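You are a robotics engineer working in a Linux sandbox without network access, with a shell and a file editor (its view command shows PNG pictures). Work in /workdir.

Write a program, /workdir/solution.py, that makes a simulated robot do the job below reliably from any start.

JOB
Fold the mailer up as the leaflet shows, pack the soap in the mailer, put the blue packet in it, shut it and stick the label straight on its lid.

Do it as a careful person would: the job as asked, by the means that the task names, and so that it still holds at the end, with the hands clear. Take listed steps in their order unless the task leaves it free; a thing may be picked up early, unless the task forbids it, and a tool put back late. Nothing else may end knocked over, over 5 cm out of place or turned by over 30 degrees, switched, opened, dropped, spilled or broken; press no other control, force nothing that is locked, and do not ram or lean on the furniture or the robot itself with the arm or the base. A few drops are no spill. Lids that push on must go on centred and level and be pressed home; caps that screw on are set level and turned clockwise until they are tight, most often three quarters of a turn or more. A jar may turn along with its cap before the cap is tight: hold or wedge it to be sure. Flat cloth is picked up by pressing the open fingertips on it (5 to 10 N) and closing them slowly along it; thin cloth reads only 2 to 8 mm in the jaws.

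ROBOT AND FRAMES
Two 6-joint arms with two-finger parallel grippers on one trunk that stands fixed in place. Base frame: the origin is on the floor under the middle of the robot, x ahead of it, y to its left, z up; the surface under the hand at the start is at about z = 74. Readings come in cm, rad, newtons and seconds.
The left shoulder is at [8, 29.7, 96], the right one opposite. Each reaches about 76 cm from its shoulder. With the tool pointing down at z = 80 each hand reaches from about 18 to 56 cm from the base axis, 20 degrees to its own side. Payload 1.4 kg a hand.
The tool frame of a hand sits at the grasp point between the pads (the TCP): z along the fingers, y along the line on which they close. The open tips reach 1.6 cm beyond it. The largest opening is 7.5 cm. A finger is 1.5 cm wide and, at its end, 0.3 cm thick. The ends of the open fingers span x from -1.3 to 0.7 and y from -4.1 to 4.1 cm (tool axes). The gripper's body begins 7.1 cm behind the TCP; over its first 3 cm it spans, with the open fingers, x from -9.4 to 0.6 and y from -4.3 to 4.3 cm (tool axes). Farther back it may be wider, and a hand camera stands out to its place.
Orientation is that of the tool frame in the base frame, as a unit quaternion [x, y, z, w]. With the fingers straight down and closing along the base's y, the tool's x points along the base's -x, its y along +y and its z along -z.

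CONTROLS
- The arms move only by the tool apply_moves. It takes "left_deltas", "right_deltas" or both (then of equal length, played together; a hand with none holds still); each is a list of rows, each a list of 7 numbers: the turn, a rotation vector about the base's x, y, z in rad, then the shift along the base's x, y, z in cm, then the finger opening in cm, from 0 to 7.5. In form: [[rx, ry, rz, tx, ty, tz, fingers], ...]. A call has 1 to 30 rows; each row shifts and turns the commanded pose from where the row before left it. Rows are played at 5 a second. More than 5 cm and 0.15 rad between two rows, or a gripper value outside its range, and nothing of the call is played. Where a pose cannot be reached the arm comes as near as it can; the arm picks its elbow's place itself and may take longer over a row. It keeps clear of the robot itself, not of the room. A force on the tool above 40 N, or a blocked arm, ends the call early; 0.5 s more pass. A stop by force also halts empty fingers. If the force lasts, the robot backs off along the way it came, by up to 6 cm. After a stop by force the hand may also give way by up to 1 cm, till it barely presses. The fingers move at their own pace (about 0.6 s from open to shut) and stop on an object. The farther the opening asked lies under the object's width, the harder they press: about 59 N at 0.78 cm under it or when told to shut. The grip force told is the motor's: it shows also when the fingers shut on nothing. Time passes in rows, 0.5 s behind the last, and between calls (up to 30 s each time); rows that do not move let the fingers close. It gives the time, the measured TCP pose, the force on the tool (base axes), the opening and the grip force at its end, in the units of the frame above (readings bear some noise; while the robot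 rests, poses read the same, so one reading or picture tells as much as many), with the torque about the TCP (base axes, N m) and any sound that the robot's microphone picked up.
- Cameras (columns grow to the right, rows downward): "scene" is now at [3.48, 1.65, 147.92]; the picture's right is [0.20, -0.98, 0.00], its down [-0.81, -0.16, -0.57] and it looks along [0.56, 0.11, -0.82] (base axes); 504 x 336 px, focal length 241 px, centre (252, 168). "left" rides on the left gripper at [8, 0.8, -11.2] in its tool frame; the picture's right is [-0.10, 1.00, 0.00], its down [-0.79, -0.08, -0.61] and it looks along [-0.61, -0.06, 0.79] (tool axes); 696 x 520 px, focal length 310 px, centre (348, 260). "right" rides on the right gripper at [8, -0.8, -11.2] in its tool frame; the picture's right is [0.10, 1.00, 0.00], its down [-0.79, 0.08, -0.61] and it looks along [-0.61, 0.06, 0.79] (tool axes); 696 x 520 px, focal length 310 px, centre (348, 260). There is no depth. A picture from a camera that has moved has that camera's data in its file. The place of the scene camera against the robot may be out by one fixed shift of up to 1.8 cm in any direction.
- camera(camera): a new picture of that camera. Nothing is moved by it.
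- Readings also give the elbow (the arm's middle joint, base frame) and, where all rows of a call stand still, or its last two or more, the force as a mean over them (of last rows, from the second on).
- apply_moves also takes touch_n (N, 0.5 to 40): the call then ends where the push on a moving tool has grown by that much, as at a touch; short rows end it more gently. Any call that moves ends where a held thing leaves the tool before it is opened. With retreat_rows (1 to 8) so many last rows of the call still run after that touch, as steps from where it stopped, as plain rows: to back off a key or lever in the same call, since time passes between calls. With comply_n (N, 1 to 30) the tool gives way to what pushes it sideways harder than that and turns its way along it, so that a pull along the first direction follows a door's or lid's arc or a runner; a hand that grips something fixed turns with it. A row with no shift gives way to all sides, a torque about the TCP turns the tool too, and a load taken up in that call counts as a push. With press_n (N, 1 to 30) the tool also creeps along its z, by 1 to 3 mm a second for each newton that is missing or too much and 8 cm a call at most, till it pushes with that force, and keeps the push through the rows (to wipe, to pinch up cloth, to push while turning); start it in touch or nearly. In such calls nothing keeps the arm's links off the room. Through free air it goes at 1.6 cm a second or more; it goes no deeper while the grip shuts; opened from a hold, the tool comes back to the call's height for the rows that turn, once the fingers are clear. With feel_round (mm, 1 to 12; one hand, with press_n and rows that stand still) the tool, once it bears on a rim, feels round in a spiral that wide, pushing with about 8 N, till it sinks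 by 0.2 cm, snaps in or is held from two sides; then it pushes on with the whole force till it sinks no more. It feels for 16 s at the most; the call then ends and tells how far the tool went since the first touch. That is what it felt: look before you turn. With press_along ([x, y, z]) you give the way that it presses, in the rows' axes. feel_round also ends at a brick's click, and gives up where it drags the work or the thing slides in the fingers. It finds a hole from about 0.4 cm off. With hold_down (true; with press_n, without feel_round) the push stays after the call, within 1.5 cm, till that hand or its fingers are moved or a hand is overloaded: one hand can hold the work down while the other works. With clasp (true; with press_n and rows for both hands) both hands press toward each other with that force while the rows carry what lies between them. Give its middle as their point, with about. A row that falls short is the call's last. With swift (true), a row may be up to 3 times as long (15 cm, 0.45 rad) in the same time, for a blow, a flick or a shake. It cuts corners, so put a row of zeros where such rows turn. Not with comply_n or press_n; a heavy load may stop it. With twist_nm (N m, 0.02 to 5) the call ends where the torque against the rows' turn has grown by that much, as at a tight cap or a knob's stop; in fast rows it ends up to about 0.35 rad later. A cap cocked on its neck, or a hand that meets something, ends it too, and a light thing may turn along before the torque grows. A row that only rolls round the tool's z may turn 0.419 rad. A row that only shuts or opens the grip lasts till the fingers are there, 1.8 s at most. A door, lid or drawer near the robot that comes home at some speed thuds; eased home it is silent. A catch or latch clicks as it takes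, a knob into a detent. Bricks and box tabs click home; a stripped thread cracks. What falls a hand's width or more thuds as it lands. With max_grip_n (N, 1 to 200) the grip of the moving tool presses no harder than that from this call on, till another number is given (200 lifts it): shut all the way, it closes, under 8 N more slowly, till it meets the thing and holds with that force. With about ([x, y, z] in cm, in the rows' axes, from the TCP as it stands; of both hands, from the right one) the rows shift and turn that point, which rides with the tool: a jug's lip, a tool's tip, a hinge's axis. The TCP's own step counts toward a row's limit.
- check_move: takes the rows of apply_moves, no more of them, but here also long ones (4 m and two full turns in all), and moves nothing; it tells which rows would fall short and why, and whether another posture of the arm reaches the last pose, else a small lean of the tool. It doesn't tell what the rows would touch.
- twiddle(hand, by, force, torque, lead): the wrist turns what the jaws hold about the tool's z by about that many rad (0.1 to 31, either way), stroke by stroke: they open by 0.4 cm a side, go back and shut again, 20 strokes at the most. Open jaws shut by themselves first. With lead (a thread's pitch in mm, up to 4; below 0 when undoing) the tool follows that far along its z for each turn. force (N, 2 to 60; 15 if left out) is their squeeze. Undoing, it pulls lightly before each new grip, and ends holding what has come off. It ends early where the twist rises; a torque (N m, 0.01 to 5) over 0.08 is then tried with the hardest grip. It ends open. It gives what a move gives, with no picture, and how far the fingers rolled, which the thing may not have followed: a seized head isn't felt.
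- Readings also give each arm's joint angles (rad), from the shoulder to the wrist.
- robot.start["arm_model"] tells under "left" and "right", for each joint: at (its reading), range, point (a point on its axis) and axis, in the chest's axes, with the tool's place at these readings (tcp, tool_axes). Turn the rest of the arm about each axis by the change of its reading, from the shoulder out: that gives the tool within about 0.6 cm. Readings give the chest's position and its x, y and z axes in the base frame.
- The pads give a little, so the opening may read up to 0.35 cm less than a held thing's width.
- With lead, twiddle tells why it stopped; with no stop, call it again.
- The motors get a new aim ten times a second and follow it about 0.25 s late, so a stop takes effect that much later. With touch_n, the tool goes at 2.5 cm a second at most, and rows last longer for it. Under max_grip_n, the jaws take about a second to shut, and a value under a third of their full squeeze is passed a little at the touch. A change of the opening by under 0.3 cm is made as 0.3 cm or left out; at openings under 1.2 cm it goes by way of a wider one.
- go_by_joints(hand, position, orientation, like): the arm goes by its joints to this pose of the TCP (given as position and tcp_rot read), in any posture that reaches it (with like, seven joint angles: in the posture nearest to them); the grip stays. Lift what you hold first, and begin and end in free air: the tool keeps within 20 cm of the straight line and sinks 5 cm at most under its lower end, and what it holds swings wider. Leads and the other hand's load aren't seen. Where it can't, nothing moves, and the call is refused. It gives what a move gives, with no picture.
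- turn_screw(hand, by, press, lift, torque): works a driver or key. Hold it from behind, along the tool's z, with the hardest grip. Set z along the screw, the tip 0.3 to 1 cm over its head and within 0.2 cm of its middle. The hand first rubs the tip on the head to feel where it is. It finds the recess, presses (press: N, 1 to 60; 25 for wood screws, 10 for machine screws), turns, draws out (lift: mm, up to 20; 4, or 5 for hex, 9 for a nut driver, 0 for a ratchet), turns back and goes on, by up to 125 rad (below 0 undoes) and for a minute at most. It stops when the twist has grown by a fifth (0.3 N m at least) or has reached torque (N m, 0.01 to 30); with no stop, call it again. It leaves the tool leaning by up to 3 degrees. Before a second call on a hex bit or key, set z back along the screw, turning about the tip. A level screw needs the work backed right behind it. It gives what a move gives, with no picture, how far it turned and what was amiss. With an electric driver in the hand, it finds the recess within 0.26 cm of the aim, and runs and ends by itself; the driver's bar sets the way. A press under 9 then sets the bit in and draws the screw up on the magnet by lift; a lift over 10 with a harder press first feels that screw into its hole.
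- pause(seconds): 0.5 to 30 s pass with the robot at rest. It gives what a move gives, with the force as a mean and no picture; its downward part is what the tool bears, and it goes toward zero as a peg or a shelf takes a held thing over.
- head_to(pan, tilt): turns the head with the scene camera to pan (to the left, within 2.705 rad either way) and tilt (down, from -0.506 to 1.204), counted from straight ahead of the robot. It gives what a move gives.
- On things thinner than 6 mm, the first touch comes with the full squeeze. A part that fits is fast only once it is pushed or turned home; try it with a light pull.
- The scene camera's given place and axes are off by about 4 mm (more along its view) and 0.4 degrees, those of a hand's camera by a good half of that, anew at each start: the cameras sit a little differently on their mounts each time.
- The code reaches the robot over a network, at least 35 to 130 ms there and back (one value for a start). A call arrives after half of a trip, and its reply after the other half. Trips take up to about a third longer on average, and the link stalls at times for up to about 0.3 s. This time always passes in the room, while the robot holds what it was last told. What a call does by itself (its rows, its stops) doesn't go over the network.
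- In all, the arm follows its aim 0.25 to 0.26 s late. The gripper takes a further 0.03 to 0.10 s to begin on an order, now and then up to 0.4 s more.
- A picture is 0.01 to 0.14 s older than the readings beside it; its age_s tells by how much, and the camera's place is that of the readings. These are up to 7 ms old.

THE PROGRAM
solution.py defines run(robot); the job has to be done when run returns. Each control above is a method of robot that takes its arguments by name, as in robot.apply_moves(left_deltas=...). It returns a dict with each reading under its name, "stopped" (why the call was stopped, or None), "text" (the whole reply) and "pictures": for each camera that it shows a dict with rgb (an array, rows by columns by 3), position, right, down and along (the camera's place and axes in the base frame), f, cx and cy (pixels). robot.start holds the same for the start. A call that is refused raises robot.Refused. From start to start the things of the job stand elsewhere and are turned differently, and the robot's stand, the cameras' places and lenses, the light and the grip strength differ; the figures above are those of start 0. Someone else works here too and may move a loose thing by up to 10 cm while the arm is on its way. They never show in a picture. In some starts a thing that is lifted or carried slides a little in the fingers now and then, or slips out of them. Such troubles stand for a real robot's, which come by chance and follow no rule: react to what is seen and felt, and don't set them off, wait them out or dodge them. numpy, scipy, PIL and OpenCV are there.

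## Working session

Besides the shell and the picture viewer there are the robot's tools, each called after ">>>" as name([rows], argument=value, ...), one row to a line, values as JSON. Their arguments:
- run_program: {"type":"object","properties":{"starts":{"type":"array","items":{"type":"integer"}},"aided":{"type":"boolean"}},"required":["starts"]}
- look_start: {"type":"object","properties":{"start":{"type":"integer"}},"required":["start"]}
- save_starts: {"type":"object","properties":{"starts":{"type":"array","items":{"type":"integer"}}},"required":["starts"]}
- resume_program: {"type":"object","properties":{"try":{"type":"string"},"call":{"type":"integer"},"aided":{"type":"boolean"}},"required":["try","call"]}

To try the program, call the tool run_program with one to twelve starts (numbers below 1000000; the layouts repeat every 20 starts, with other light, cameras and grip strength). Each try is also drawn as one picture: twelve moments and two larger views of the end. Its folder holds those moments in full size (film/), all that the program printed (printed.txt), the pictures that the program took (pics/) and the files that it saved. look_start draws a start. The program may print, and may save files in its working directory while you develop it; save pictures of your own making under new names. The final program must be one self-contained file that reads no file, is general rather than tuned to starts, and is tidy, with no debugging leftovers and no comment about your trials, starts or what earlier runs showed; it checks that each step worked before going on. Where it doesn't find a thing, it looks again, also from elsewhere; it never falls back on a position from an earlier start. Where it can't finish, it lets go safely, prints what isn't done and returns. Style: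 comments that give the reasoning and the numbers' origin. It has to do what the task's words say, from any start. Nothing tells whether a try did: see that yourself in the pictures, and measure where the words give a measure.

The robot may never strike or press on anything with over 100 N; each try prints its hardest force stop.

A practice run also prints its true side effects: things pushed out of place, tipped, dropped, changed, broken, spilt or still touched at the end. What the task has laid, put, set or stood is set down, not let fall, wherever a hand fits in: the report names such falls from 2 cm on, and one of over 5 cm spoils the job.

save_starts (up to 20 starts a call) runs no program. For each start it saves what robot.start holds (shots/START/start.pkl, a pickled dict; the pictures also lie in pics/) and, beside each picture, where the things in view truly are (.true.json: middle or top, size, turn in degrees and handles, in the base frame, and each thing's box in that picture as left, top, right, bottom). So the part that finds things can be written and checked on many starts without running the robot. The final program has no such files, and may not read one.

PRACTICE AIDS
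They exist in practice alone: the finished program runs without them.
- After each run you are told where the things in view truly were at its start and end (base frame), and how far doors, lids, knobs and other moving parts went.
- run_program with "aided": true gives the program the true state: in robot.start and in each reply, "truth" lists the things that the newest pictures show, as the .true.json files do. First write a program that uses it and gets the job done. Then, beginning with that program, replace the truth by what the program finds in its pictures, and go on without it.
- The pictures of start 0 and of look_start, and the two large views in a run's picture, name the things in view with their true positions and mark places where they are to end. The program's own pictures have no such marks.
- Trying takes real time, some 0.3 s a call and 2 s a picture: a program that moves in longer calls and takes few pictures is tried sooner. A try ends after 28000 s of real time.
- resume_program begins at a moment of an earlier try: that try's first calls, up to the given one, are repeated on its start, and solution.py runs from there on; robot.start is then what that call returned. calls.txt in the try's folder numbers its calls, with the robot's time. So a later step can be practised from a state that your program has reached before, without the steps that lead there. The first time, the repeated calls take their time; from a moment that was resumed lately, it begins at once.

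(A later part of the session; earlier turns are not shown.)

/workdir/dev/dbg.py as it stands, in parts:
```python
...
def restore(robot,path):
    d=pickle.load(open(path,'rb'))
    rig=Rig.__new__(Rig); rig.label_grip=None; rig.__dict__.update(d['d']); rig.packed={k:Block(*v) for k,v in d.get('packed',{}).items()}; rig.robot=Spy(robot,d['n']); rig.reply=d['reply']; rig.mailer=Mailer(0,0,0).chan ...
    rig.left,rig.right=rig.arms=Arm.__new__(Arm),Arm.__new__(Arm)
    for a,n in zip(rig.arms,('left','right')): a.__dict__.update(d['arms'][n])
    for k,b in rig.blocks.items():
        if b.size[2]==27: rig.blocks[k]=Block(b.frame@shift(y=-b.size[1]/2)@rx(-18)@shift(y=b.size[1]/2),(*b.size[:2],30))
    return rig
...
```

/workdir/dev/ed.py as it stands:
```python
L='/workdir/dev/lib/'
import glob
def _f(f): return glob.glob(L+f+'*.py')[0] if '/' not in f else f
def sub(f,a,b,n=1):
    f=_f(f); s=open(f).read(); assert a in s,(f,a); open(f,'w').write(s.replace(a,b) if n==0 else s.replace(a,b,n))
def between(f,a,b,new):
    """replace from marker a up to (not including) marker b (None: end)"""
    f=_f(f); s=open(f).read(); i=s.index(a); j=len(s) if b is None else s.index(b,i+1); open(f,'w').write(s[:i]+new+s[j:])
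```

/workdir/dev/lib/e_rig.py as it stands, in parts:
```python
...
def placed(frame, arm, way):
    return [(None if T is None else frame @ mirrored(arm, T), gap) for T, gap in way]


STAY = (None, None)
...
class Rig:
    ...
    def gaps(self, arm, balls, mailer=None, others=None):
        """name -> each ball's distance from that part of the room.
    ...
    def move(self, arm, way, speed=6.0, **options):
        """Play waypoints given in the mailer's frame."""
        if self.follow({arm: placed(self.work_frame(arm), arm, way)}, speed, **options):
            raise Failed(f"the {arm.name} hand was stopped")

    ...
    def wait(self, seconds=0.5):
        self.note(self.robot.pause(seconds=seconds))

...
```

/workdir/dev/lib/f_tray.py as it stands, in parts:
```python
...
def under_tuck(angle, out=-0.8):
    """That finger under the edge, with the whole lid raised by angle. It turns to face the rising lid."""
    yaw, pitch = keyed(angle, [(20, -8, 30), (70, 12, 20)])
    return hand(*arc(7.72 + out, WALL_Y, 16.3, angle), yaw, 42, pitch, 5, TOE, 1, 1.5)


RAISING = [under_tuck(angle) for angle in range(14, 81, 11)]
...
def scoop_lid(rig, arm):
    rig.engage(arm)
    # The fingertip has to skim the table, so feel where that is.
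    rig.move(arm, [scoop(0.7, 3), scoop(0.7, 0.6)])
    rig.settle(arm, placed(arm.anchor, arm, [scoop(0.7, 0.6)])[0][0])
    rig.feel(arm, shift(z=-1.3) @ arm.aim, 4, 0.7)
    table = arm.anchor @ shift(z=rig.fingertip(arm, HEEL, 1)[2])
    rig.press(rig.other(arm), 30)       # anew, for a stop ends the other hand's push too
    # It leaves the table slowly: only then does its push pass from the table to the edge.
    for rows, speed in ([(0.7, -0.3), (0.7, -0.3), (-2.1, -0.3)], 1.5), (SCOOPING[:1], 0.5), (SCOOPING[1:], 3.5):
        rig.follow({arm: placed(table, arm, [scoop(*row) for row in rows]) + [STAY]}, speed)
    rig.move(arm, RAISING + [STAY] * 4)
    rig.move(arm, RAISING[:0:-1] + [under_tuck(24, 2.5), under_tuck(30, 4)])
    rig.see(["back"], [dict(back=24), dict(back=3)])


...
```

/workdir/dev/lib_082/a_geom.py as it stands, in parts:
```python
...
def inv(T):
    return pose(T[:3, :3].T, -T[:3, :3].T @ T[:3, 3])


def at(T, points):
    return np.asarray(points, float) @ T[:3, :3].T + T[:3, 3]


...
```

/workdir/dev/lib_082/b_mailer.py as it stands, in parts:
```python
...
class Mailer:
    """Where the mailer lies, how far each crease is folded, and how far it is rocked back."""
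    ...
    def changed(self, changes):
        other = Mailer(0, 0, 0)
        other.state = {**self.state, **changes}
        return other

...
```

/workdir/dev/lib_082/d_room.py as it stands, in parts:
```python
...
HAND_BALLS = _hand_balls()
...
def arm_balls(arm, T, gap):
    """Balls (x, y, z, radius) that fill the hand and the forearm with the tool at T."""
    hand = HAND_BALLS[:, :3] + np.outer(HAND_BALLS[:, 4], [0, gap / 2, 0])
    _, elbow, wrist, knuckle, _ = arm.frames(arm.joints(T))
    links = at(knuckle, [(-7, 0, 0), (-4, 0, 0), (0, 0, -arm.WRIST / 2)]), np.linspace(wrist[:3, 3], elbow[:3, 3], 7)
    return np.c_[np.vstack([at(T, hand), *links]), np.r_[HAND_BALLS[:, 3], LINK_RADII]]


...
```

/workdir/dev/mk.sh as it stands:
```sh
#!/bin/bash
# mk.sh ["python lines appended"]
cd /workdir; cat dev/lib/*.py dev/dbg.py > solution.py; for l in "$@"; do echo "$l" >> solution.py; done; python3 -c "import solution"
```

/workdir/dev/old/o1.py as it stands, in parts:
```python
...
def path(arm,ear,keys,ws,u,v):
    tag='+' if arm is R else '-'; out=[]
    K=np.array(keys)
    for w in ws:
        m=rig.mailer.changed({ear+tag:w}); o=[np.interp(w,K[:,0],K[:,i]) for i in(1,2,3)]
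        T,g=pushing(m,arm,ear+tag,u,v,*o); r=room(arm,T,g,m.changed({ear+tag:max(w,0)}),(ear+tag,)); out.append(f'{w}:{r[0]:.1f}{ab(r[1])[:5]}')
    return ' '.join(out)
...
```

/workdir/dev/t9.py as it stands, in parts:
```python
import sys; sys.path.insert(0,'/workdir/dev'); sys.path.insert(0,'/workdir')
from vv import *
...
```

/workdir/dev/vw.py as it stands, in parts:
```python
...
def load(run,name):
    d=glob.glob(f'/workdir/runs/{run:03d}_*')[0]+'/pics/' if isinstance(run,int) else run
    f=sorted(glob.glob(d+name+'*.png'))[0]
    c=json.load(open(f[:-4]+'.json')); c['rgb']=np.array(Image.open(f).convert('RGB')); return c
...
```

```bash
cd /workdir && cat dev/lib/g_pack.py; dev/lg 113 2 200 87 | head -60
```

```text
# --------------------------------------------------------------------------- packing

# For each of the goods: its place in the mailer, which leaves 1 cm to spare beside the lid's
# wings, and the direction and the width across which it is gripped.
GOODS = {"soap": (shift(-2.55, 0.2, CARD), 90, 5.2), "packet": (shift(4.6, 0.2, CARD) @ rz(90), 0, 6.0)}
HANDY = (38, 34)    # where the left hand can grip a thing however it is turned
GENTLE = 7.5        # newtons: holds a light carton without denting it


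def look_for(rig, name):
    """Find the soap, the packet or the feeder from the head, turning it if need be."""
    for pan in PANS:
        view = rig.overview(pan)
        place = find_feeder(view) if name == "feeder" else find_goods(view, name, feeder=rig.blocks["feeder"])
        if place is not None:
            rig.blocks[name] = Block(place, SIZES[name])
            return
    raise Failed(f"the {name} is not in sight")


def carrying_ways(name, place, goals):
    """(cost, way) options: the hand before and at the thing's place, and over and at a goal."""
    _, across, width = GOODS[name]
    ways = []
    for yaw, pitch, lean in product((across, across + 180), (-30, -15, 0, 8, 15, 22, 30, 38, 45), (-3, 0, 3)):
        # The lowest corner of the open fingers stays 0.35 cm over the table.
        z = 0.35 + np.abs(np.sin(np.radians([pitch, lean]))) @ [0.8, 3.75]
        G = hand(0, 0, z, yaw, lean, pitch)[0]
        ways += [(0.02 * abs(pitch - 10) + 0.08 * abs(lean),
                  [(place @ G @ shift(z=-6), 7.5), (place @ G, 7.5),
                   (shift(z=7.5) @ goal @ G, width + 0.6), (goal @ G, width + 0.6)]) for goal in goals]
    return ways


def nudge(rig, name, place):
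    """Slide a thing that lies too far off or too near to be gripped, under a fingertip. Returns its new pose."""
    arm, top = rig.left, at(place, SIZES[name][2] * UP)

    def merit(step):
        balls = as_balls(top + np.outer([0.6, 1], step))
        room = min(gap.min() for other, gap in rig.gaps(arm, balls).items() if other != "table")
        return 3 * min(room, 5) - np.linalg.norm((top + step)[:2] - HANDY)

    step = max((at(rz(yaw), [10, 0, 0]) for yaw in range(0, 360, 15)), key=merit)
    way = rig.choose(arm, [(0.03 * pitch, [moved(shift(*offset), hand(*top, yaw, 0, pitch, 0, TOE))
                                           for offset in (3 * UP, 0.3 * UP, step + 0.3 * UP)])
                           for yaw in range(-180, 180, 15) for pitch in range(10, 70, 5)])
    rig.travel(arm, *way[0])
    rig.go(arm, *way[1], speed=6)
    rig.follow({arm: [STAY] * 5 + way[2:]}, 4, press_n=3, press_along=[0, 0, -1])
    rig.lift_off(arm)
    return shift(*0.9 * step) @ place


def sight(rig, name, place):
    """Where the left hand's camera sees one of the goods, which last lay at place."""
    seen = find_goods(rig.look(rig.left), name, Grid(place[:2, 3], (16, 16), 0.25))
    if seen is None:
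        raise Failed(f"the {name} is no longer there")
    return seen @ rz(180) if abs(yaw_of(inv(place) @ seen)) > 90 else seen


def pick_up(rig, name, goals):
    """Take one of the goods with a grip that suits one of the goals. Returns the hand's pose there."""
    arm, width = rig.left, GOODS[name][2]
    place = rig.blocks.pop(name).frame
    for _ in range(7):
        try:
            (before, _), (grip, _), _, (goal, _) = rig.choose(arm, [        # rather not turn the hand round
                (cost + 0.15 * np.linalg.norm(step_between(arm.here, way[0][0])[1]), way)
                for cost, way in carrying_ways(name, place, goals)])
        except Failed:
            place = nudge(rig, name, place)
            continue
        rig.travel(arm, before, 7.5)
        seen = sight(rig, name, place)
        if alike(place, seen, 0.25, 3):
            rig.settle(arm, blend(before, grip, 0.5))
            seen = sight(rig, name, place)      # it may have been moved meanwhile
            if alike(place, seen, 0.6, 5):
                break
            rig.go(arm, before)
        place = seen
    else:
        raise Failed(f"the {name} cannot be got at")
    if rig.feel(arm, grip, 6, 2.5):
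        raise Failed(f"a finger came down on the {name}")
    rig.follow({arm: [(None, 0)] * 10}, max_grip_n=GENTLE)
    if abs(arm.gap - width) > 0.7:
        raise Failed(f"the {name} was missed")
    arm.load = at(inv(grip), Block(place, SIZES[name]).corners())
    rig.go(arm, blend(before, grip, 0.4))
    return goal


def set_down(rig, name, goal, height):
    """Lower what the left hand carries from this height, and let go if it gets down. Returns whether it did."""
    arm, width = rig.left, GOODS[name][2]
    rig.settle(arm, shift(z=height) @ goal, 0.15)
    if abs(arm.gap - width) > 0.7:
        arm.load = NO_LOAD
        raise Failed(f"the {name} slipped out of the fingers")
    rig.feel(arm, shift(z=-0.5) @ goal, 4, 2.5)
    down = arm.here[2, 3] < goal[2, 3] + 1.2        # it may have slid that far in the fingers
    if down:
        rig.follow({arm: [(None, width + 0.6)] * 2})
        arm.load = NO_LOAD
    rig.go(arm, shift(z=height) @ goal)
    return down


def is_packed(rig, view, name):
    """Whether one of the goods lies in the mailer. Notes where."""
    frame = rig.mailer.frame
    seen = find_goods(view, name, Grid(frame[:2, 3], (12, 12), 0.25), CARD)
    if seen is None or np.any(np.abs(at(inv(frame), seen[:3, 3])[:2]) > (7.5, 4)):
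        return False
    rig.packed[name] = Block(inv(frame) @ seen, SIZES[name])
    return True


def free_place(rig, name):
    """Its usual place in the mailer, or else midway between what is packed and the lid's right wing."""
    place = GOODS[name][0].copy()
    for block in rig.packed.values():
        place[0, 3] = np.clip((block.corners()[:, 0].max() + WING_X - CARD) / 2, place[0, 3], place[0, 3] + 0.9)
    return place


ELBOW_ROOM = 6      # what the open hand needs beside the thing that it picks up


def room_round(rig, name, mailer):
    """How far one of the goods is from the mailer, as seen from above."""
    return rig.blocks[name].gaps(as_balls(mailer.balls()[:, :3] * [1, 1, 0] + TABLE * UP)).min()


def pack(rig, name):
    left = rig.left
    rig.rest(left)
    rig.see(["lid"])
    if is_packed(rig, rig.overview(), name):
        return
    look_for(rig, name)
    if room_round(rig, name, rig.mailer) < ELBOW_ROOM:
        fetch(rig, choose_site(rig, *stages(rig)["pack"], goods=[name]))
        rig.rest(rig.right)
    frame = rig.mailer.frame
    goal = inv(frame) @ pick_up(rig, name, [frame @ free_place(rig, name) @ rz(yaw) for yaw in (0, 180)])
    over = shift(0, -1.5, 8) @ goal         # a little toward the front, so as not to brush the lid
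    rig.travel(left, frame @ over, speed=15)
    for x, y in ((0, 0), (0.5, -0.5), (0.5, 0.5)):
        frame = rig.see(["lid"]).frame
        rig.travel(left, frame @ over, speed=15)
        down = set_down(rig, name, frame @ shift(x, y) @ goal, 5.8)
        rig.go(left, frame @ over)
        if down:
            break
    else:
        raise Failed(f"the {name} does not go in")
    if not is_packed(rig, rig.look(left), name):
        raise Failed(f"the {name} is not to be seen in the mailer")


# --------------------------------------------------------------------------- shutting

def fold_flaps(rig):
    """The right wing and the tuck flap, while the left hand steadies the lid."""
    rig.rest(rig.left)
    fetch(rig, rig.sites["flaps"])
    take_lid(rig, LEVEL)
    for flap in ("wing+", "tuck"):
        fold_flap(rig, rig.right, flap, [])
    leave_lid(rig, LEVEL)


def fold_last_wing(rig):
    hold_front(rig, rig.right, 90, rig.sites["wing"])
    fold_flap(rig, rig.left, "wing+", ["lid"])
    rig.rest(rig.left)
    rig.carry(rig.right, front_grip(90), rig.sites["shut"])
    leave_front(rig, rig.right, 90)


def wedge(lid, lean, gap, pitch=48, below=2.6):
    """The fingers over the fold of the tuck flap, the rear one this far down the back of the lid."""
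    P = folded(dict(back=90, lid=lid))["lid"]
    return hand(*at(P, [1.5, TUCK_Y - below, 0]), 90, lean, pitch, gap, TOE, 1)


def wedge_entry(lid):
    """The open fingers above that fold, and then astride it."""
    above, astride = (wedge(lid - 4, lean - np.clip(lid, 0, 50), 3.6, below=2.3) for lean in (10, 20))
    return moved(shift(*at(rx(0.5 * lid), [0, 0.5, 4.5])), above), astride


WATCHING = hand(14, -1, 23, 90, 0, 40)


def is_shut(rig):
    """A lid that has not caught springs back to 55 degrees, which shows only from the side."""
    rig.approach(rig.left, WATCHING)
    return rig.see(guesses=[dict(lid=angle) for angle in (90, 60, 45, 25, 0)])["lid"] == 90


def shut_lid(rig):
    """Hold the tuck flap bent well in, so that it passes inside the front wall, and lower the lid."""
    right = rig.right
    for _ in range(2):
        if is_shut(rig):
            return
        lid = rig.see(["lid"])["lid"]
        rig.approach(right, wedge_entry(lid)[0])
    rig.engage(right)
    rig.move(right, wedge_entry(lid)[1:], 5)
    # A gap of 2.3 cm bends the flap to 140 degrees. Bent more, it would no longer spring out
    # against the front wall, and that is what keeps the lid shut.
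    rig.move(right, [wedge(lid, 2 + 18 * k - min(lid, 50), 2.3 + 1.3 * k) for k in (0.75, 0.5, 0.25, 0)],
             5, max_grip_n=40)
    rig.move(right, [wedge(angle, max(2 - angle, -47), 2.3) for angle in range(10, 81, 10) if angle > lid], 5)
    # The hand rolls off the flap about its rear fingertip, and presses the lid home with 20 N.
    rig.move(right, [wedge(82, -38, 2.9), wedge(82, -28, 3.4, 40), wedge(82, -12, 5, 30), wedge(83, 2, 5, 15),
                     wedge(88, 2, 5, 15)], 5)
    for angle in range(92, 108, 3):
        if right.force[2] < 18:
            rig.move(right, [wedge(angle, 2, 5, 15), STAY], 1)
    rig.wait(5)
    rig.move(right, [moved(shift(z=8), wedge(90, 2, 5, 15))], 5)
    right.anchor = None
    rig.expect(dict(lid=90))
    rig.rest(right)
    if not is_shut(rig):
        raise Failed("the lid did not stay shut")


# --------------------------------------------------------------------------- the label

LID_TOP = 5.6
ON_LID = shift(1.7, 0.15, LID_TOP)      # the label's middle, as the leaflet's view from above has it
HELD = 1.4                              # how much of its length is between the pads
LAY_SLOPE = 38                          # of the hand as it lays the label; flatter, the wrist meets the trunk


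class LabelGrip:
    """The right hand's grip on the label's near end, in the label's frame.

    finger is the one that goes underneath, and skew turns the hand in the label's plane.
    """

    def __init__(self, finger, skew):
        self.finger, self.skew = finger, skew

    def pose(self, y, z, slope, gap):
        """The lower fingertip at y, z from the near end, with the hand pointing down by slope."""
        return moved(shift(0, y - LABEL[1] / 2, z) @ rx(-slope) @ rz(self.skew),
                     hand(0, 0, 0, -90 * self.finger, 90 * self.finger, 0, gap, 0, self.finger))

    def raised(self, angle, slope=LAY_SLOPE, gap=0, radius=LABEL[1] - HELD):
        """The grip with the label raised by angle about its far end."""
        return self.pose(LABEL[1] - radius * np.cos(np.radians(angle)), radius * np.sin(np.radians(angle)), slope, gap)

    def peeling(self, slope):
        """The ways by which the lower finger hooks the free end, the fingers shut, and the label peels off."""
        # With the lower fingertip 1.1 cm under the label, the upper one stays 0.7 cm over the feeder.
        ahead, gap = 1.1 / np.tan(np.radians(slope)), max(1.8 / np.cos(np.radians(slope)), 4)
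        hook = (ahead - 2.5, 0), (ahead - 1, -1.1), (ahead + 0.1, -1.1), (HELD, 0)
        return ([self.pose(y, z, slope, gap) for y, z in hook],
                [self.pose(HELD, 0.2, slope, max(less, 0)) for less in np.arange(gap - 1, -4, -1)],
                [self.raised(angle, slope, 0, radius)
                 for angle, radius in ((14, 6.1), (29, 6.1), (43, 6.2), (52, 6.6), (54, 10))])

    def laying(self):
        """The hand over the lid, with the label's far end down, with all of it down, and drawn away."""
        return [moved(shift(z=2.5), self.raised(LAY_SLOPE)), self.raised(LAY_SLOPE), self.raised(8, gap=2),
                self.raised(5, gap=2, radius=9), self.raised(24, gap=2, radius=12)]


def lower_finger(rig):
    """The finger that the wrist's range lets pass under the label, as the feeder is turned."""
    x, y, _ = at(inv(rig.blocks["feeder"].frame), rig.right.foot)
    return 1 if np.degrees(np.arctan2(-x, -y)) > 28 else -1


def peel_label(rig):
    """Take the label off the feeder by the end that juts out. Returns the grip."""
    right, height = rig.right, SIZES["feeder"][2]
    look_for(rig, "feeder")
    lid = rig.mailer.frame @ ON_LID
    label = rig.blocks["feeder"].frame @ inv(FEEDER_FROM_LABEL)
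    for _ in range(4):
        options = {}
        for skew, slope in product(range(-15, 46, 10), range(45, 76, 5)):
            grip = LabelGrip(lower_finger(rig), lower_finger(rig) * skew)
            hook, _, peel = grip.peeling(slope)
            options[grip, slope] = (0.03 * abs(slope - 60) + 0.02 * abs(skew - 15),
                                    placed(label @ shift(z=height), right, [hook[0], peel[-1]])
                                    + placed(lid, right, grip.laying()))
        way = rig.choose(right, options.values())
        grip, slope = next(key for key in options if options[key][1] is way)
        rig.travel(right, shift(z=2) @ way[0][0], 4)
        before, label = label, find_label(rig.look(right), label, height)
        if label is None:
            raise Failed("the label is not on the feeder")
        rig.blocks["feeder"].frame = label @ FEEDER_FROM_LABEL
        if alike(before, label, 0.3, 2):
            break
    right.anchor = label @ shift(z=height)
    hook, pinch, peel = grip.peeling(slope)
    rig.move(right, hook, 3)
    rig.move(right, pinch, 5, max_grip_n=30)
    rig.move(right, peel, 3)
    right.load = at(inv(grip.raised(0, 0)[0]), rectangle(LABEL))
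    return grip


def label_slip(rig, grip):
    """How the label lies in the right hand, against how it should, as the left hand's camera sees it."""
    left, right = rig.arms
    plane, level = right.here @ inv(grip.raised(0, 0)[0]), shift(z=TABLE)
    options = []
    for yaw, lean, pitch in product(range(-180, 180, 20), (-20, 0, 20), (0, 15, 30)):
        R = pose(hand(0, 0, 0, yaw, lean, pitch)[0][:3, :3], (0, 0, 0))
        sight = at(R, [-0.26, 0, 0.97])         # well clear of the fingers
        options.append((5 * sight @ plane[:3, 2] + 5, [(looking(left, R, plane[:3, 3] - 22 * sight), 0)]))
    rig.travel(left, *rig.choose(left, options, beside=[(right.here, 0)])[0])
    view = rig.look(left)
    view.camera = level @ inv(plane) @ view.camera
    seen = find_label(view, level, -0.2)        # it droops a little
    if seen is None and find_feeder(rig.overview()) is not None:
        rig.label_grip, right.load = None, NO_LOAD
        raise Failed("the label stayed on the feeder")
    return np.eye(4) if seen is None or alike(seen, level, 0.5, 2) else inv(level) @ seen


def lay_label(rig):
    """Lay the label down from its far end. It clings to the right hand unless the left one pins it."""
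    left, right = rig.arms
    if rig.label_grip is None:
        if label_on_lid(rig) is not None:
            return
        rig.label_grip = peel_label(rig)
    grip = rig.label_grip
    way = grip.laying()
    rig.travel(right, *placed(rig.mailer.frame @ ON_LID, right, way)[0], speed=12)
    slip = label_slip(rig, grip)
    label = rig.see().frame @ ON_LID
    right.anchor = label @ inv(slip)
    rig.travel(right, *placed(right.anchor, right, way)[0], speed=12)
    *pins, (waiting, _) = rig.choose(left, [
        (0.03 * np.hypot(lean, pitch - 12), [moved(P, hand(0, y, 0, yaw, lean, pitch, 0, TOE))
                                             for P, y in ((label, 2.8), (label, 1), (shift(0, 5, 5) @ label, 2.8))])
        for yaw, lean, pitch in product(range(-180, 180, 20), range(-30, 31, 15), (12, 25, 38, 50))],
        beside=placed(label, right, way[1:]))
    rig.travel(left, waiting, 0)
    rig.label_grip, right.load = None, NO_LOAD
    rig.move(right, way[:2] + [grip.raised(angle) for angle in (29, 22, 15, 8)], 2.5)
    for T, _ in pins:
        rig.follow({left: [(shift(z=0.8) @ left.here, 0), (shift(z=0.8) @ T, 0)]})
        rig.feel(left, shift(z=-1.2) @ T, 8, 2)
    rig.press(left, 11)
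    rig.move(right, [(None, 1), (None, 2), STAY])
    rig.move(right, way[3:], 3)
    right.anchor = None
    rig.lift_off(left, 1.5)
    rig.go(left, waiting)


def label_on_lid(rig):
    """The label's pose on the shut lid, or None."""
    for arm in rig.arms:
        rig.rest(arm)
    wanted = rig.see().frame @ ON_LID
    seen = find_label(rig.overview(), wanted, LID_TOP)
    return seen @ shift(z=LID_TOP) if seen is not None and alike(seen, wanted, 5, 45) else None


def press_label(rig):
    """Dab the label down along its middle and at its corners; rubbing would drag the mailer."""
    left = rig.left
    rig.rest(rig.right)
    shut_lid(rig)
    label = label_on_lid(rig)
    if label is None:
        raise Failed("the label is not on the lid")
    label = label @ shift(z=-CARD)
    points = [(1.4, 3.1), (-1.4, 3.1), (0, 1.9), (0, 0.6), (0, -0.6), (0, -1.9), (1.4, -3.1), (-1.4, -3.1)]
    way = rig.choose(left, [(cost, [(label @ shift(*point) @ inv(label) @ T, 0) for point in [(0, 0, 4)] + points])
                            for cost, T in pressing(label, [(0, 0)])])
    rig.travel(left, *way[0])
    for T, _ in way[1:]:
        rig.follow({left: [(shift(z=1) @ left.here, 0), (shift(z=0.8) @ T, 0)]})
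        rig.feel(left, shift(z=-1.2) @ T, 8, 2)
    rig.lift_off(left, 4)
    if not is_shut(rig):
        raise Failed("the lid has come open")


def check_label(rig):
    label = label_on_lid(rig)
    if label is None or not alike(label, rig.mailer.frame @ ON_LID, 1.5, 6):
        raise Failed("the label does not lie straight on the lid")


STEP 2 folding the front wall call 43 t=79 real=0
   SEE see_walls:2 44s x=38.4(+0.6) y=12.1(-0.5) yaw=-71(-0.3) front=-1 back=0 rock=0(+0) mis=0.005 0s | x=37.9 y=12.6 yaw=-71 soap=28.6,44.7,74.9,-161,0 packet=45.7,39.8,74.8,-179,0 label=32.6,-28.8,
   SEE drag:19 47s,48l,49r x=38.4(+0.6) y=12.1(-0.5) yaw=-71(-0.6) mis=0.003 0s |
101 drag:21 follow L e1.4,0.6,-0.3 F2,2,5 R e1.3,1.5,-0.5 F2,3,8 | x=33.7 y=6.0 yaw=-60
102 drag:23 follow L e-0.0,-0.1,-0.6 R e-0.1,0.0,-1.1 |
   SEE drag:24 53s,54l,55r x=34.1(+0.5) y=5.3(-0.5) yaw=-61(-0.5) floor=0 front=-1 back=0(+0) lid=0 tuck=0 fe+=0(+0) be+=0(+0) wing+=0 side+=0(+0) rim+=0(-0) inner+=0(+0) fe-=0 be-=0(+0) wing-=0(+0) s
117 hold:11 press R e0.0,-0.0,0.4 F0,-1,4 |
118 hold:11 press R e-0.0,-0.0,0.5 F-0,-2,7 |
119 hold:11 press R e-0.0,-0.0,0.6 F1,0,10 |
   SEE lift_lid:9 65s,66r x=34.0(+0.3) y=5.4(-0.4) yaw=-61(-0.7) mis=0.001 0s |
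126 scoop_lid:7 press R F0,-0,7 |
128 scoop_lid:7 press R e-0.0,-0.0,0.6 F0,-0,13 |
129 scoop_lid:7 press R e-0.0,-0.0,0.8 F1,-1,17 |
130 scoop_lid:7 press R e-0.1,-0.1,1.0 F2,-1,20 |
131 scoop_lid:7 press R e-0.1,-0.1,1.2 F2,-1,23 |
132 scoop_lid:7 press R e-0.1,-0.1,1.3 F2,-2,24 |
133 scoop_lid:7 press R e-0.1,-0.1,1.4 F2,-2,25 |
134 scoop_lid:7 press R e-0.2,-0.1,1.5 F3,-2,27 |
135 scoop_lid:7 press R e-0.3,-0.2,1.5 F3,-2,28 |
138 scoop_lid:10 follow L e-1.1,1.3,0.1 F-3,5,4 |
141 scoop_lid:10 follow L e-0.8,1.2,-0.5 |
148 scoop_lid:10 follow L e-0.5,0.6,-0.7 |
   TEXT the right forearm leant on something, up to 4 N
153 scoop_lid:11 move L e1.1,1.4,-0.6 F3,8,-2 | tuck=-5 back=66 lid=10 wing+=-6
158 scoop_lid:12 move L | back=28 tuck=-1 lid=0
   SEE scoop_lid:13 85s x=34.3(+0.6) y=5.3(-0.4) yaw=-62(-0.5) back=28(-1) mis=0.002 0s |
160 lift_lid:15 lift_off R | wing+=-1
176 fold_front:12 go L | x=34.3 tilt=28 z=2.5
   SEE fold_front:15 91s,92l,93r x=34.3(+0.0) y=5.4(-0.7) yaw=-62(-0.8) back=27(-2) rock=27(-1) mis=0.002 0s |
192 fold_front:20 pinch R e0.7,0.6,0.6 g0.25 | tilt=21 z=1.9 front=45
194 fold_front:26 move R e0.1,0.3,0.4 g0.25 | x=35.1 y=7.1 tilt=14 z=1.2 front=75
196 fold_front:28 carry R e0.7,0.3,0.4 g0.25 | x=33.7 y=6.0 yaw=-98
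199 fold_front:30 feel R g0.25 | tilt=0 z=0.1 front=88
200 fold_front:30 feel R g0.25 |
202 fold_front:30 feel R g0.25 |
203 fold_front:30 feel R g0.25 | y=6.5
204 fold_front:30 feel R g0.25 | x=34.1
206 fold_front:30 feel R g0.25 |
211 fold_front:32 move R e0.2,0.4,0.5 F-0,1,6 g0.28 | x=33.6 tilt=3 front=140 fe+=-6 fe-=-6
221 fold_front:33 wait | y=6.1 fe+=-12 fe-=-12
226 fold_front:34 move R g0.25 | x=33.0 tilt=1 front=89 fe+=-1 fe-=-1
227 fold_front:35 move R | front=84
   SEE see_walls:2 112s,113r x=33.5(+0.5) y=5.6(-0.3) yaw=-99(-0.6) front=80(-5) back=30(+3) rock=2(+2) mis=0.000 1s |
DONE x=33.0 y=6.1 yaw=-98.0 back=28 front=84
```

```bash
cd /workdir && ls runs/087_start113 | head -40; cat > /tmp/t.py <<'E'
import sys; sys.path.insert(0,'/workdir/dev'); sys.path.insert(0,'/workdir')
from vv import *
class Rb: start={}; Refused=Exception
rig=restore(Rb,'runs/087_start113/keep_2.pkl')
v=pickle.load(open('runs/087_start113/view_066_right.pkl','rb'))
rig.mailer=Mailer(0,0,0).changed(v['ms'])
arm=rig.right
T=v['camera']@inv(arm.mount)
print(at(inv(rig.mailer.frame),T[:3,3]), (inv(rig.mailer.frame)@T)[:3,:3])
for b in (50,60,65,70,75,80,85):
    m=rig.mailer.changed(dict(back=b)); 
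    g=rig.gaps(arm,arm_balls(arm,T,7),m,arm_balls(rig.left,*placed(m.frame,rig.left,[under_tuck(b)])[0]))
    print(b,[(k,round(g[k].min(),1),g[k].argmin()) for k in sorted(g,key=lambda k:g[k].min())[:8] if k not in('floor','table')])
print(len(HAND_BALLS))
E
python3 /tmp/t.py; grep -n "def arm_balls" -A22 dev/lib/*.py
```

```text
calls.txt
film
film.png
keep_2.pkl
keep_3.pkl
keep_4.pkl
log.txt
pics
printed.txt
sees.pkl
solution.py
view_044_scene.pkl
view_047_scene.pkl
view_048_left.pkl
view_049_right.pkl
view_053_scene.pkl
view_054_left.pkl
view_055_right.pkl
view_065_scene.pkl
view_066_right.pkl
view_085_scene.pkl
view_091_scene.pkl
view_092_left.pkl
view_093_right.pkl
view_112_scene.pkl
view_113_right.pkl
view_114_scene.pkl
view_115_right.pkl
view_125_scene.pkl
view_130_scene.pkl
[5.87 0.39 1.78] [[-0.96 -0.27  0.1 ]
 [-0.26  0.96  0.03]
 [-0.11  0.   -0.99]]
50 [('back', np.float64(0.7), np.int64(0)), ('side+', np.float64(1.4), np.int64(9)), ('front', np.float64(1.7), np.int64(15)), ('front ear+', np.float64(2.1), np.int64(13)), ('back ear+', np.float64(2.1), np.int64(52)), ('lid', np.float64(2.2), np.int64(52))]
60 [('back', np.float64(0.7), np.int64(0)), ('back ear+', np.float64(1.3), np.int64(52)), ('lid', np.float64(1.4), np.int64(52)), ('wing+', np.float64(1.4), np.int64(64)), ('side+', np.float64(1.4), np.int64(9)), ('front', np.float64(1.7), np.int64(15))]
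65 [('back', np.float64(0.7), np.int64(0)), ('wing+', np.float64(0.9), np.int64(64)), ('back ear+', np.float64(0.9), np.int64(52)), ('lid', np.float64(0.9), np.int64(52)), ('side+', np.float64(1.4), np.int64(9)), ('front', np.float64(1.7), np.int64(15))]
70 [('tuck', np.float64(0.2), np.int64(112)), ('wing+', np.float64(0.2), np.int64(76)), ('back', np.float64(0.4), np.int64(52)), ('lid', np.float64(0.5), np.int64(52)), ('back ear+', np.float64(0.5), np.int64(52)), ('side+', np.float64(1.4), np.int64(9))]
75 [('tuck', np.float64(-1.5), np.int64(112)), ('wing+', np.float64(-0.5), np.int64(76)), ('back', np.float64(-0.0), np.int64(52)), ('lid', np.float64(0.0), np.int64(66)), ('back ear+', np.float64(0.1), np.int64(52)), ('side+', np.float64(1.4), np.int64(9))]
80 [('tuck', np.float64(-3.1), np.int64(112)), ('wing+', np.float64(-1.1), np.int64(76)), ('lid', np.float64(-0.6), np.int64(80)), ('back', np.float64(-0.5), np.int64(52)), ('back ear+', np.float64(-0.3), np.int64(52)), ('side+', np.float64(1.4), np.int64(9))]
85 [('tuck', np.float64(-2.5), np.int64(112)), ('lid', np.float64(-1.1), np.int64(80)), ('wing+', np.float64(-1.0), np.int64(80)), ('back', np.float64(-0.8), np.int64(52)), ('back ear+', np.float64(-0.4), np.int64(52)), ('side+', np.float64(1.4), np.int64(9))]
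112
dev/lib/d_room.py:26:def arm_balls(arm, T, gap):
dev/lib/d_room.py-27-    """Balls (x, y, z, radius) that fill the hand and the forearm with the tool at T."""
dev/lib/d_room.py-28-    hand = HAND_BALLS[:, :3] + np.outer(HAND_BALLS[:, 4], [0, gap / 2, 0])
dev/lib/d_room.py-29-    _, elbow, wrist, knuckle, _ = arm.frames(arm.joints(T))
dev/lib/d_room.py-30-    links = at(knuckle, [(-7, 0, 0), (-4, 0, 0), (0, 0, -arm.WRIST / 2)]), np.linspace(wrist[:3, 3], elbow[:3, 3], 7)
dev/lib/d_room.py-31-    return np.c_[np.vstack([at(T, hand), *links]), np.r_[HAND_BALLS[:, 3], LINK_RADII]]
dev/lib/d_room.py-32-
dev/lib/d_room.py-33-
dev/lib/d_room.py-34-def _panel_sides():
dev/lib/d_room.py-35-    """For each panel, the lines (normal, offset) round its convex hull."""
dev/lib/d_room.py-36-    sides = {}
dev/lib/d_room.py-37-    for name, (_, _, outline) in PANELS.items():
dev/lib/d_room.py-38-        hull = cv2.convexHull(outline.astype(np.float32))[:, 0]
dev/lib/d_room.py-39-        normals = unit((np.roll(hull, -1, 0) - hull)[:, ::-1] * [1, -1])
dev/lib/d_room.py-40-        sides[name] = normals, (normals * hull).sum(1)
dev/lib/d_room.py-41-    return sides
dev/lib/d_room.py-42-
dev/lib/d_room.py-43-
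dev/lib/d_room.py-44-PANEL_SIDES = _panel_sides()
dev/lib/d_room.py-45-
dev/lib/d_room.py-46-
dev/lib/d_room.py-47-def panel_gaps(mailer, balls):
dev/lib/d_room.py-48-    """name -> each ball's distance from that panel."""
```

```bash
cd /workdir && grep -n "RAISING =\|BENT =\|def under_tuck" -A2 dev/lib_082/f_tray.py; grep -n "hold(rig, right, \[(3" dev/lib_082/f_tray.py; for d in runs/082_*; do echo $d $(grep -h "scoop_lid:1[01] move\|scoop_lid:[0-9]* move" $d/log.txt | tail -2 | sed 's/.*|//' | tr '\n' ';'); done; grep -c leant runs/08*/log.txt | grep -v ":0"; grep -h leant runs/08*/log.txt | sort | uniq -c
```

```text
144:def under_tuck(angle, out=-0.8):
145-    """That finger as a wedge under the edge, with the whole lid raised by angle."""
146-    return hand(*arc(7.72 + out, WALL_Y, 16.3, angle), -8, 42, 30 + angle / 7, 5, TOE, 1, 1.5)
--
149:RAISING = [under_tuck(angle) for angle in range(14, 81, 11)]
150:BENT = 19       # a lid bent up this far can rock the front edge high enough for a finger to pass under
151-
152-
176:    hold(rig, right, [(3, 0.5), (5, 0)], [7], 30, [scoop(*row) for row in SCOOPING] + RAISING, [65])
runs/082_start100 back=22 lid=-0; back=20;
runs/082_start101 back=20;;
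runs/082_start102 back=21 lid=-0;;
runs/082_start103 x=33.1 yaw=-57 tilt=2 tuck=-24 side+=2 back=61 lid=15 fe+=2; x=34.1 y=5.6 yaw=-63 tilt=0 back=25 tuck=-9 lid=0;
runs/082_start104 tuck=-9 back=69 lid=8; back=22 tuck=-1 lid=-1;
runs/082_start105 back=20;;
runs/082_start108 back=21;;
runs/082_start110 back=20;;
runs/082_start111 back=21;;
runs/082_start112 back=19;;
runs/082_start113 tuck=-8 back=65 lid=10; y=6.0 yaw=-62 back=21 lid=-1;
runs/082_start116 back=20;;
runs/087_start113/log.txt:1
      1    TEXT the right forearm leant on something, up to 4 N
```

```bash
cd /workdir && python3 - <<'E'
import sys; sys.path.insert(0,'dev')
from ed import *
sub('f_',"RAISING = [under_tuck(angle) for angle in range(14, 81, 11)]","RAISING = [under_tuck(angle) for angle in range(14, 70, 11)]        # any farther, the lid meets the holding arm")
sub('f_',"""    rig.move(arm, RAISING + [STAY] * 4)
""","""    rig.move(arm, RAISING)
    rig.wait(2.5)
""")
sub('f_',"+ RAISING, [65])","+ RAISING, [68])")
E
dev/rs 87:113:2 "UNTIL=3"
```

```text
087_start113 43
```

>>> resume_program(try="087_start113", call=43, aided=true)

```text
start 113: the program ran to its end; ended at 276 s after 89 calls; force stops 0; side effects: none; picture: runs/088_start113/film.png
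truly, at the start (base frame, cm): mailer middle [37.9, 12.6, 74.1], turned -71.0 degrees; soap middle [28.6, 44.7, 74.9], turned -161.0 degrees; mailer inside top [38.2, 12.8, 74.3], turned -71.0 degrees; blue packet middle [45.7, 39.8, 74.8], turned -179.0 degrees; label middle [32.6, -28.8, 81.5], turned -79.0 degrees; label feeder middle [37.1, -27.9, 77.7], turned -79.0 degrees; mailer left wall top middle [32.9, 26.8, 74.1], turned to -0.0 degrees (shut 90.0, open 0.0); mailer left inner wall middle [31.9, 29.5, 74.1], turned to -0.0 degrees (shut 90.0, open 0.0); mailer left outer wall middle [33.9, 23.9, 74.1], turned to -0.0 degrees (shut 90.0, open 0.0); mailer left front ear middle [26.9, 20.7, 74.1], turned to -0.0 degrees (shut 90.0, open 0.0); mailer left back ear middle [41.4, 25.7, 74.1], turned to 0.0 degrees (shut 90.0, open 0.0); mailer front wall middle [30.5, 10.1, 74.1], turned to 0.0 degrees (shut 90.0, open 0.0); mailer back wall middle [45.2, 15.2, 74.1], turned to -0.0 degrees (shut 90.0, open 0.0); mailer left lid wing middle [49.2, 27.3, 74.1], turned to 0.0 degrees (shut 90.0, open 0.0); mailer lid middle [52.4, 17.7, 74.1], turned to -0.0 degrees (shut 90.0, open 0.0); bottle cap middle [38.7, -65.5, 75.1], turned 90.0 degrees
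truly, at the end (base frame, cm): mailer middle [32.9, 5.9, 74.2], turned -98.0 degrees; mailer inside top [33.3, 5.8, 74.3], turned -98.0 degrees; blue packet middle [45.7, 39.8, 74.8], turned -179.0 degrees; label middle [32.6, -28.8, 81.5], turned -79.0 degrees; mailer right inner wall middle [30.5, -11.8, 74.1], turned to 0.3 degrees (shut 90.0, open 0.0); mailer right wall top middle [30.8, -9.0, 74.2], turned to -0.3 degrees (shut 90.0, open 0.0); mailer right outer wall middle [31.3, -6.0, 74.2], turned to 0.0 degrees (shut 90.0, open 0.0); mailer right front ear middle [26.0, -4.5, 76.6], turned to -1.2 degrees (shut 90.0, open 0.0); mailer left lid wing middle [40.4, 15.1, 84.5], turned to 0.0 degrees (shut 90.0, open 0.0); mailer right back ear middle [36.8, -6.0, 76.6], turned to -1.1 degrees (shut 90.0, open 0.0); mailer tuck flap middle [39.4, 5.0, 91.6], turned to 0.0 degrees (shut 90.0, open 0.0); mailer lid middle [39.0, 5.0, 84.4], turned to 4.4 degrees (shut 90.0, open 0.0); mailer right lid wing middle [37.6, -5.0, 84.5], turned to 0.0 degrees (shut 90.0, open 0.0); mailer left back ear middle [39.9, 16.3, 76.6], turned to -1.1 degrees (shut 90.0, open 0.0); mailer back wall middle [38.4, 5.1, 76.8], turned to 82.2 degrees (shut 90.0, open 0.0); mailer front wall middle [27.5, 6.6, 76.8], turned to 84.5 degrees (shut 90.0, open 0.0)
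truly, parts that move: mailer left wall top turns from 90 (shut) to 0 (open) degrees: -0 at the start, -0 to -0 on the way, -0 at the end; mailer left inner wall turns from 90 (shut) to 0 (open) degrees: -0 at the start, -0 to -0 on the way, -0 at the end; mailer left outer wall turns from 90 (shut) to 0 (open) degrees: -0 at the start, -0 to 1 on the way, 0.9 at the end; mailer left front ear turns from 90 (shut) to 0 (open) degrees: -0 at the start, -12.5 to -0 on the way, -1.2 at the end; mailer left back ear turns from 90 (shut) to 0 (open) degrees: 0 at the start, -8.3 to 0 on the way, -1.1 at the end; mailer front wall turns from 90 (shut) to 0 (open) degrees: 0 at the start, 0 to 142.4 on the way, 84.5 at the end; mailer back wall turns from 90 (shut) to 0 (open) degrees: -0 at the start, -0 to 121.5 on the way, 82.2 at the end; mailer left lid wing turns from 90 (shut) to 0 (open) degrees: 0 at the start, 0 to 0 on the way, 0 at the end
```

```bash
cd /workdir && dev/lg 113 2 160 88 | grep -n "scoop_lid:1\|leant\|fold_front:1[25]\|DONE"; dev/mk.sh
```

```text
22:141 scoop_lid:10 follow L e-1.1,1.3,0.1 F-3,4,6 |
23:144 scoop_lid:10 follow L e-1.0,1.3,-0.5 F-2,4,-1 |
24:150 scoop_lid:10 follow L e-0.8,0.8,-0.8 F-9,3,10 |
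25:154 scoop_lid:11 move L e0.4,1.1,-0.7 F0,4,-0 | back=57 lid=11
26:162 scoop_lid:13 move L | back=25 lid=0
27:   SEE scoop_lid:14 88s x=34.3(+0.6) y=5.4(-0.4) yaw=-61(-0.4) back=25(+0) mis=0.001 0s |
28:178 fold_front:12 go L | x=34.2 tilt=26 z=2.2
29:   SEE fold_front:15 93s,94l,95r x=34.3(+0.1) y=5.4(-0.7) yaw=-61(-0.1) back=24(-2) rock=24(-2) mis=0.002 0s |
44:DONE x=33.5 y=5.9 yaw=-98.0 back=25 front=85 tilt=25 z=2.1
```

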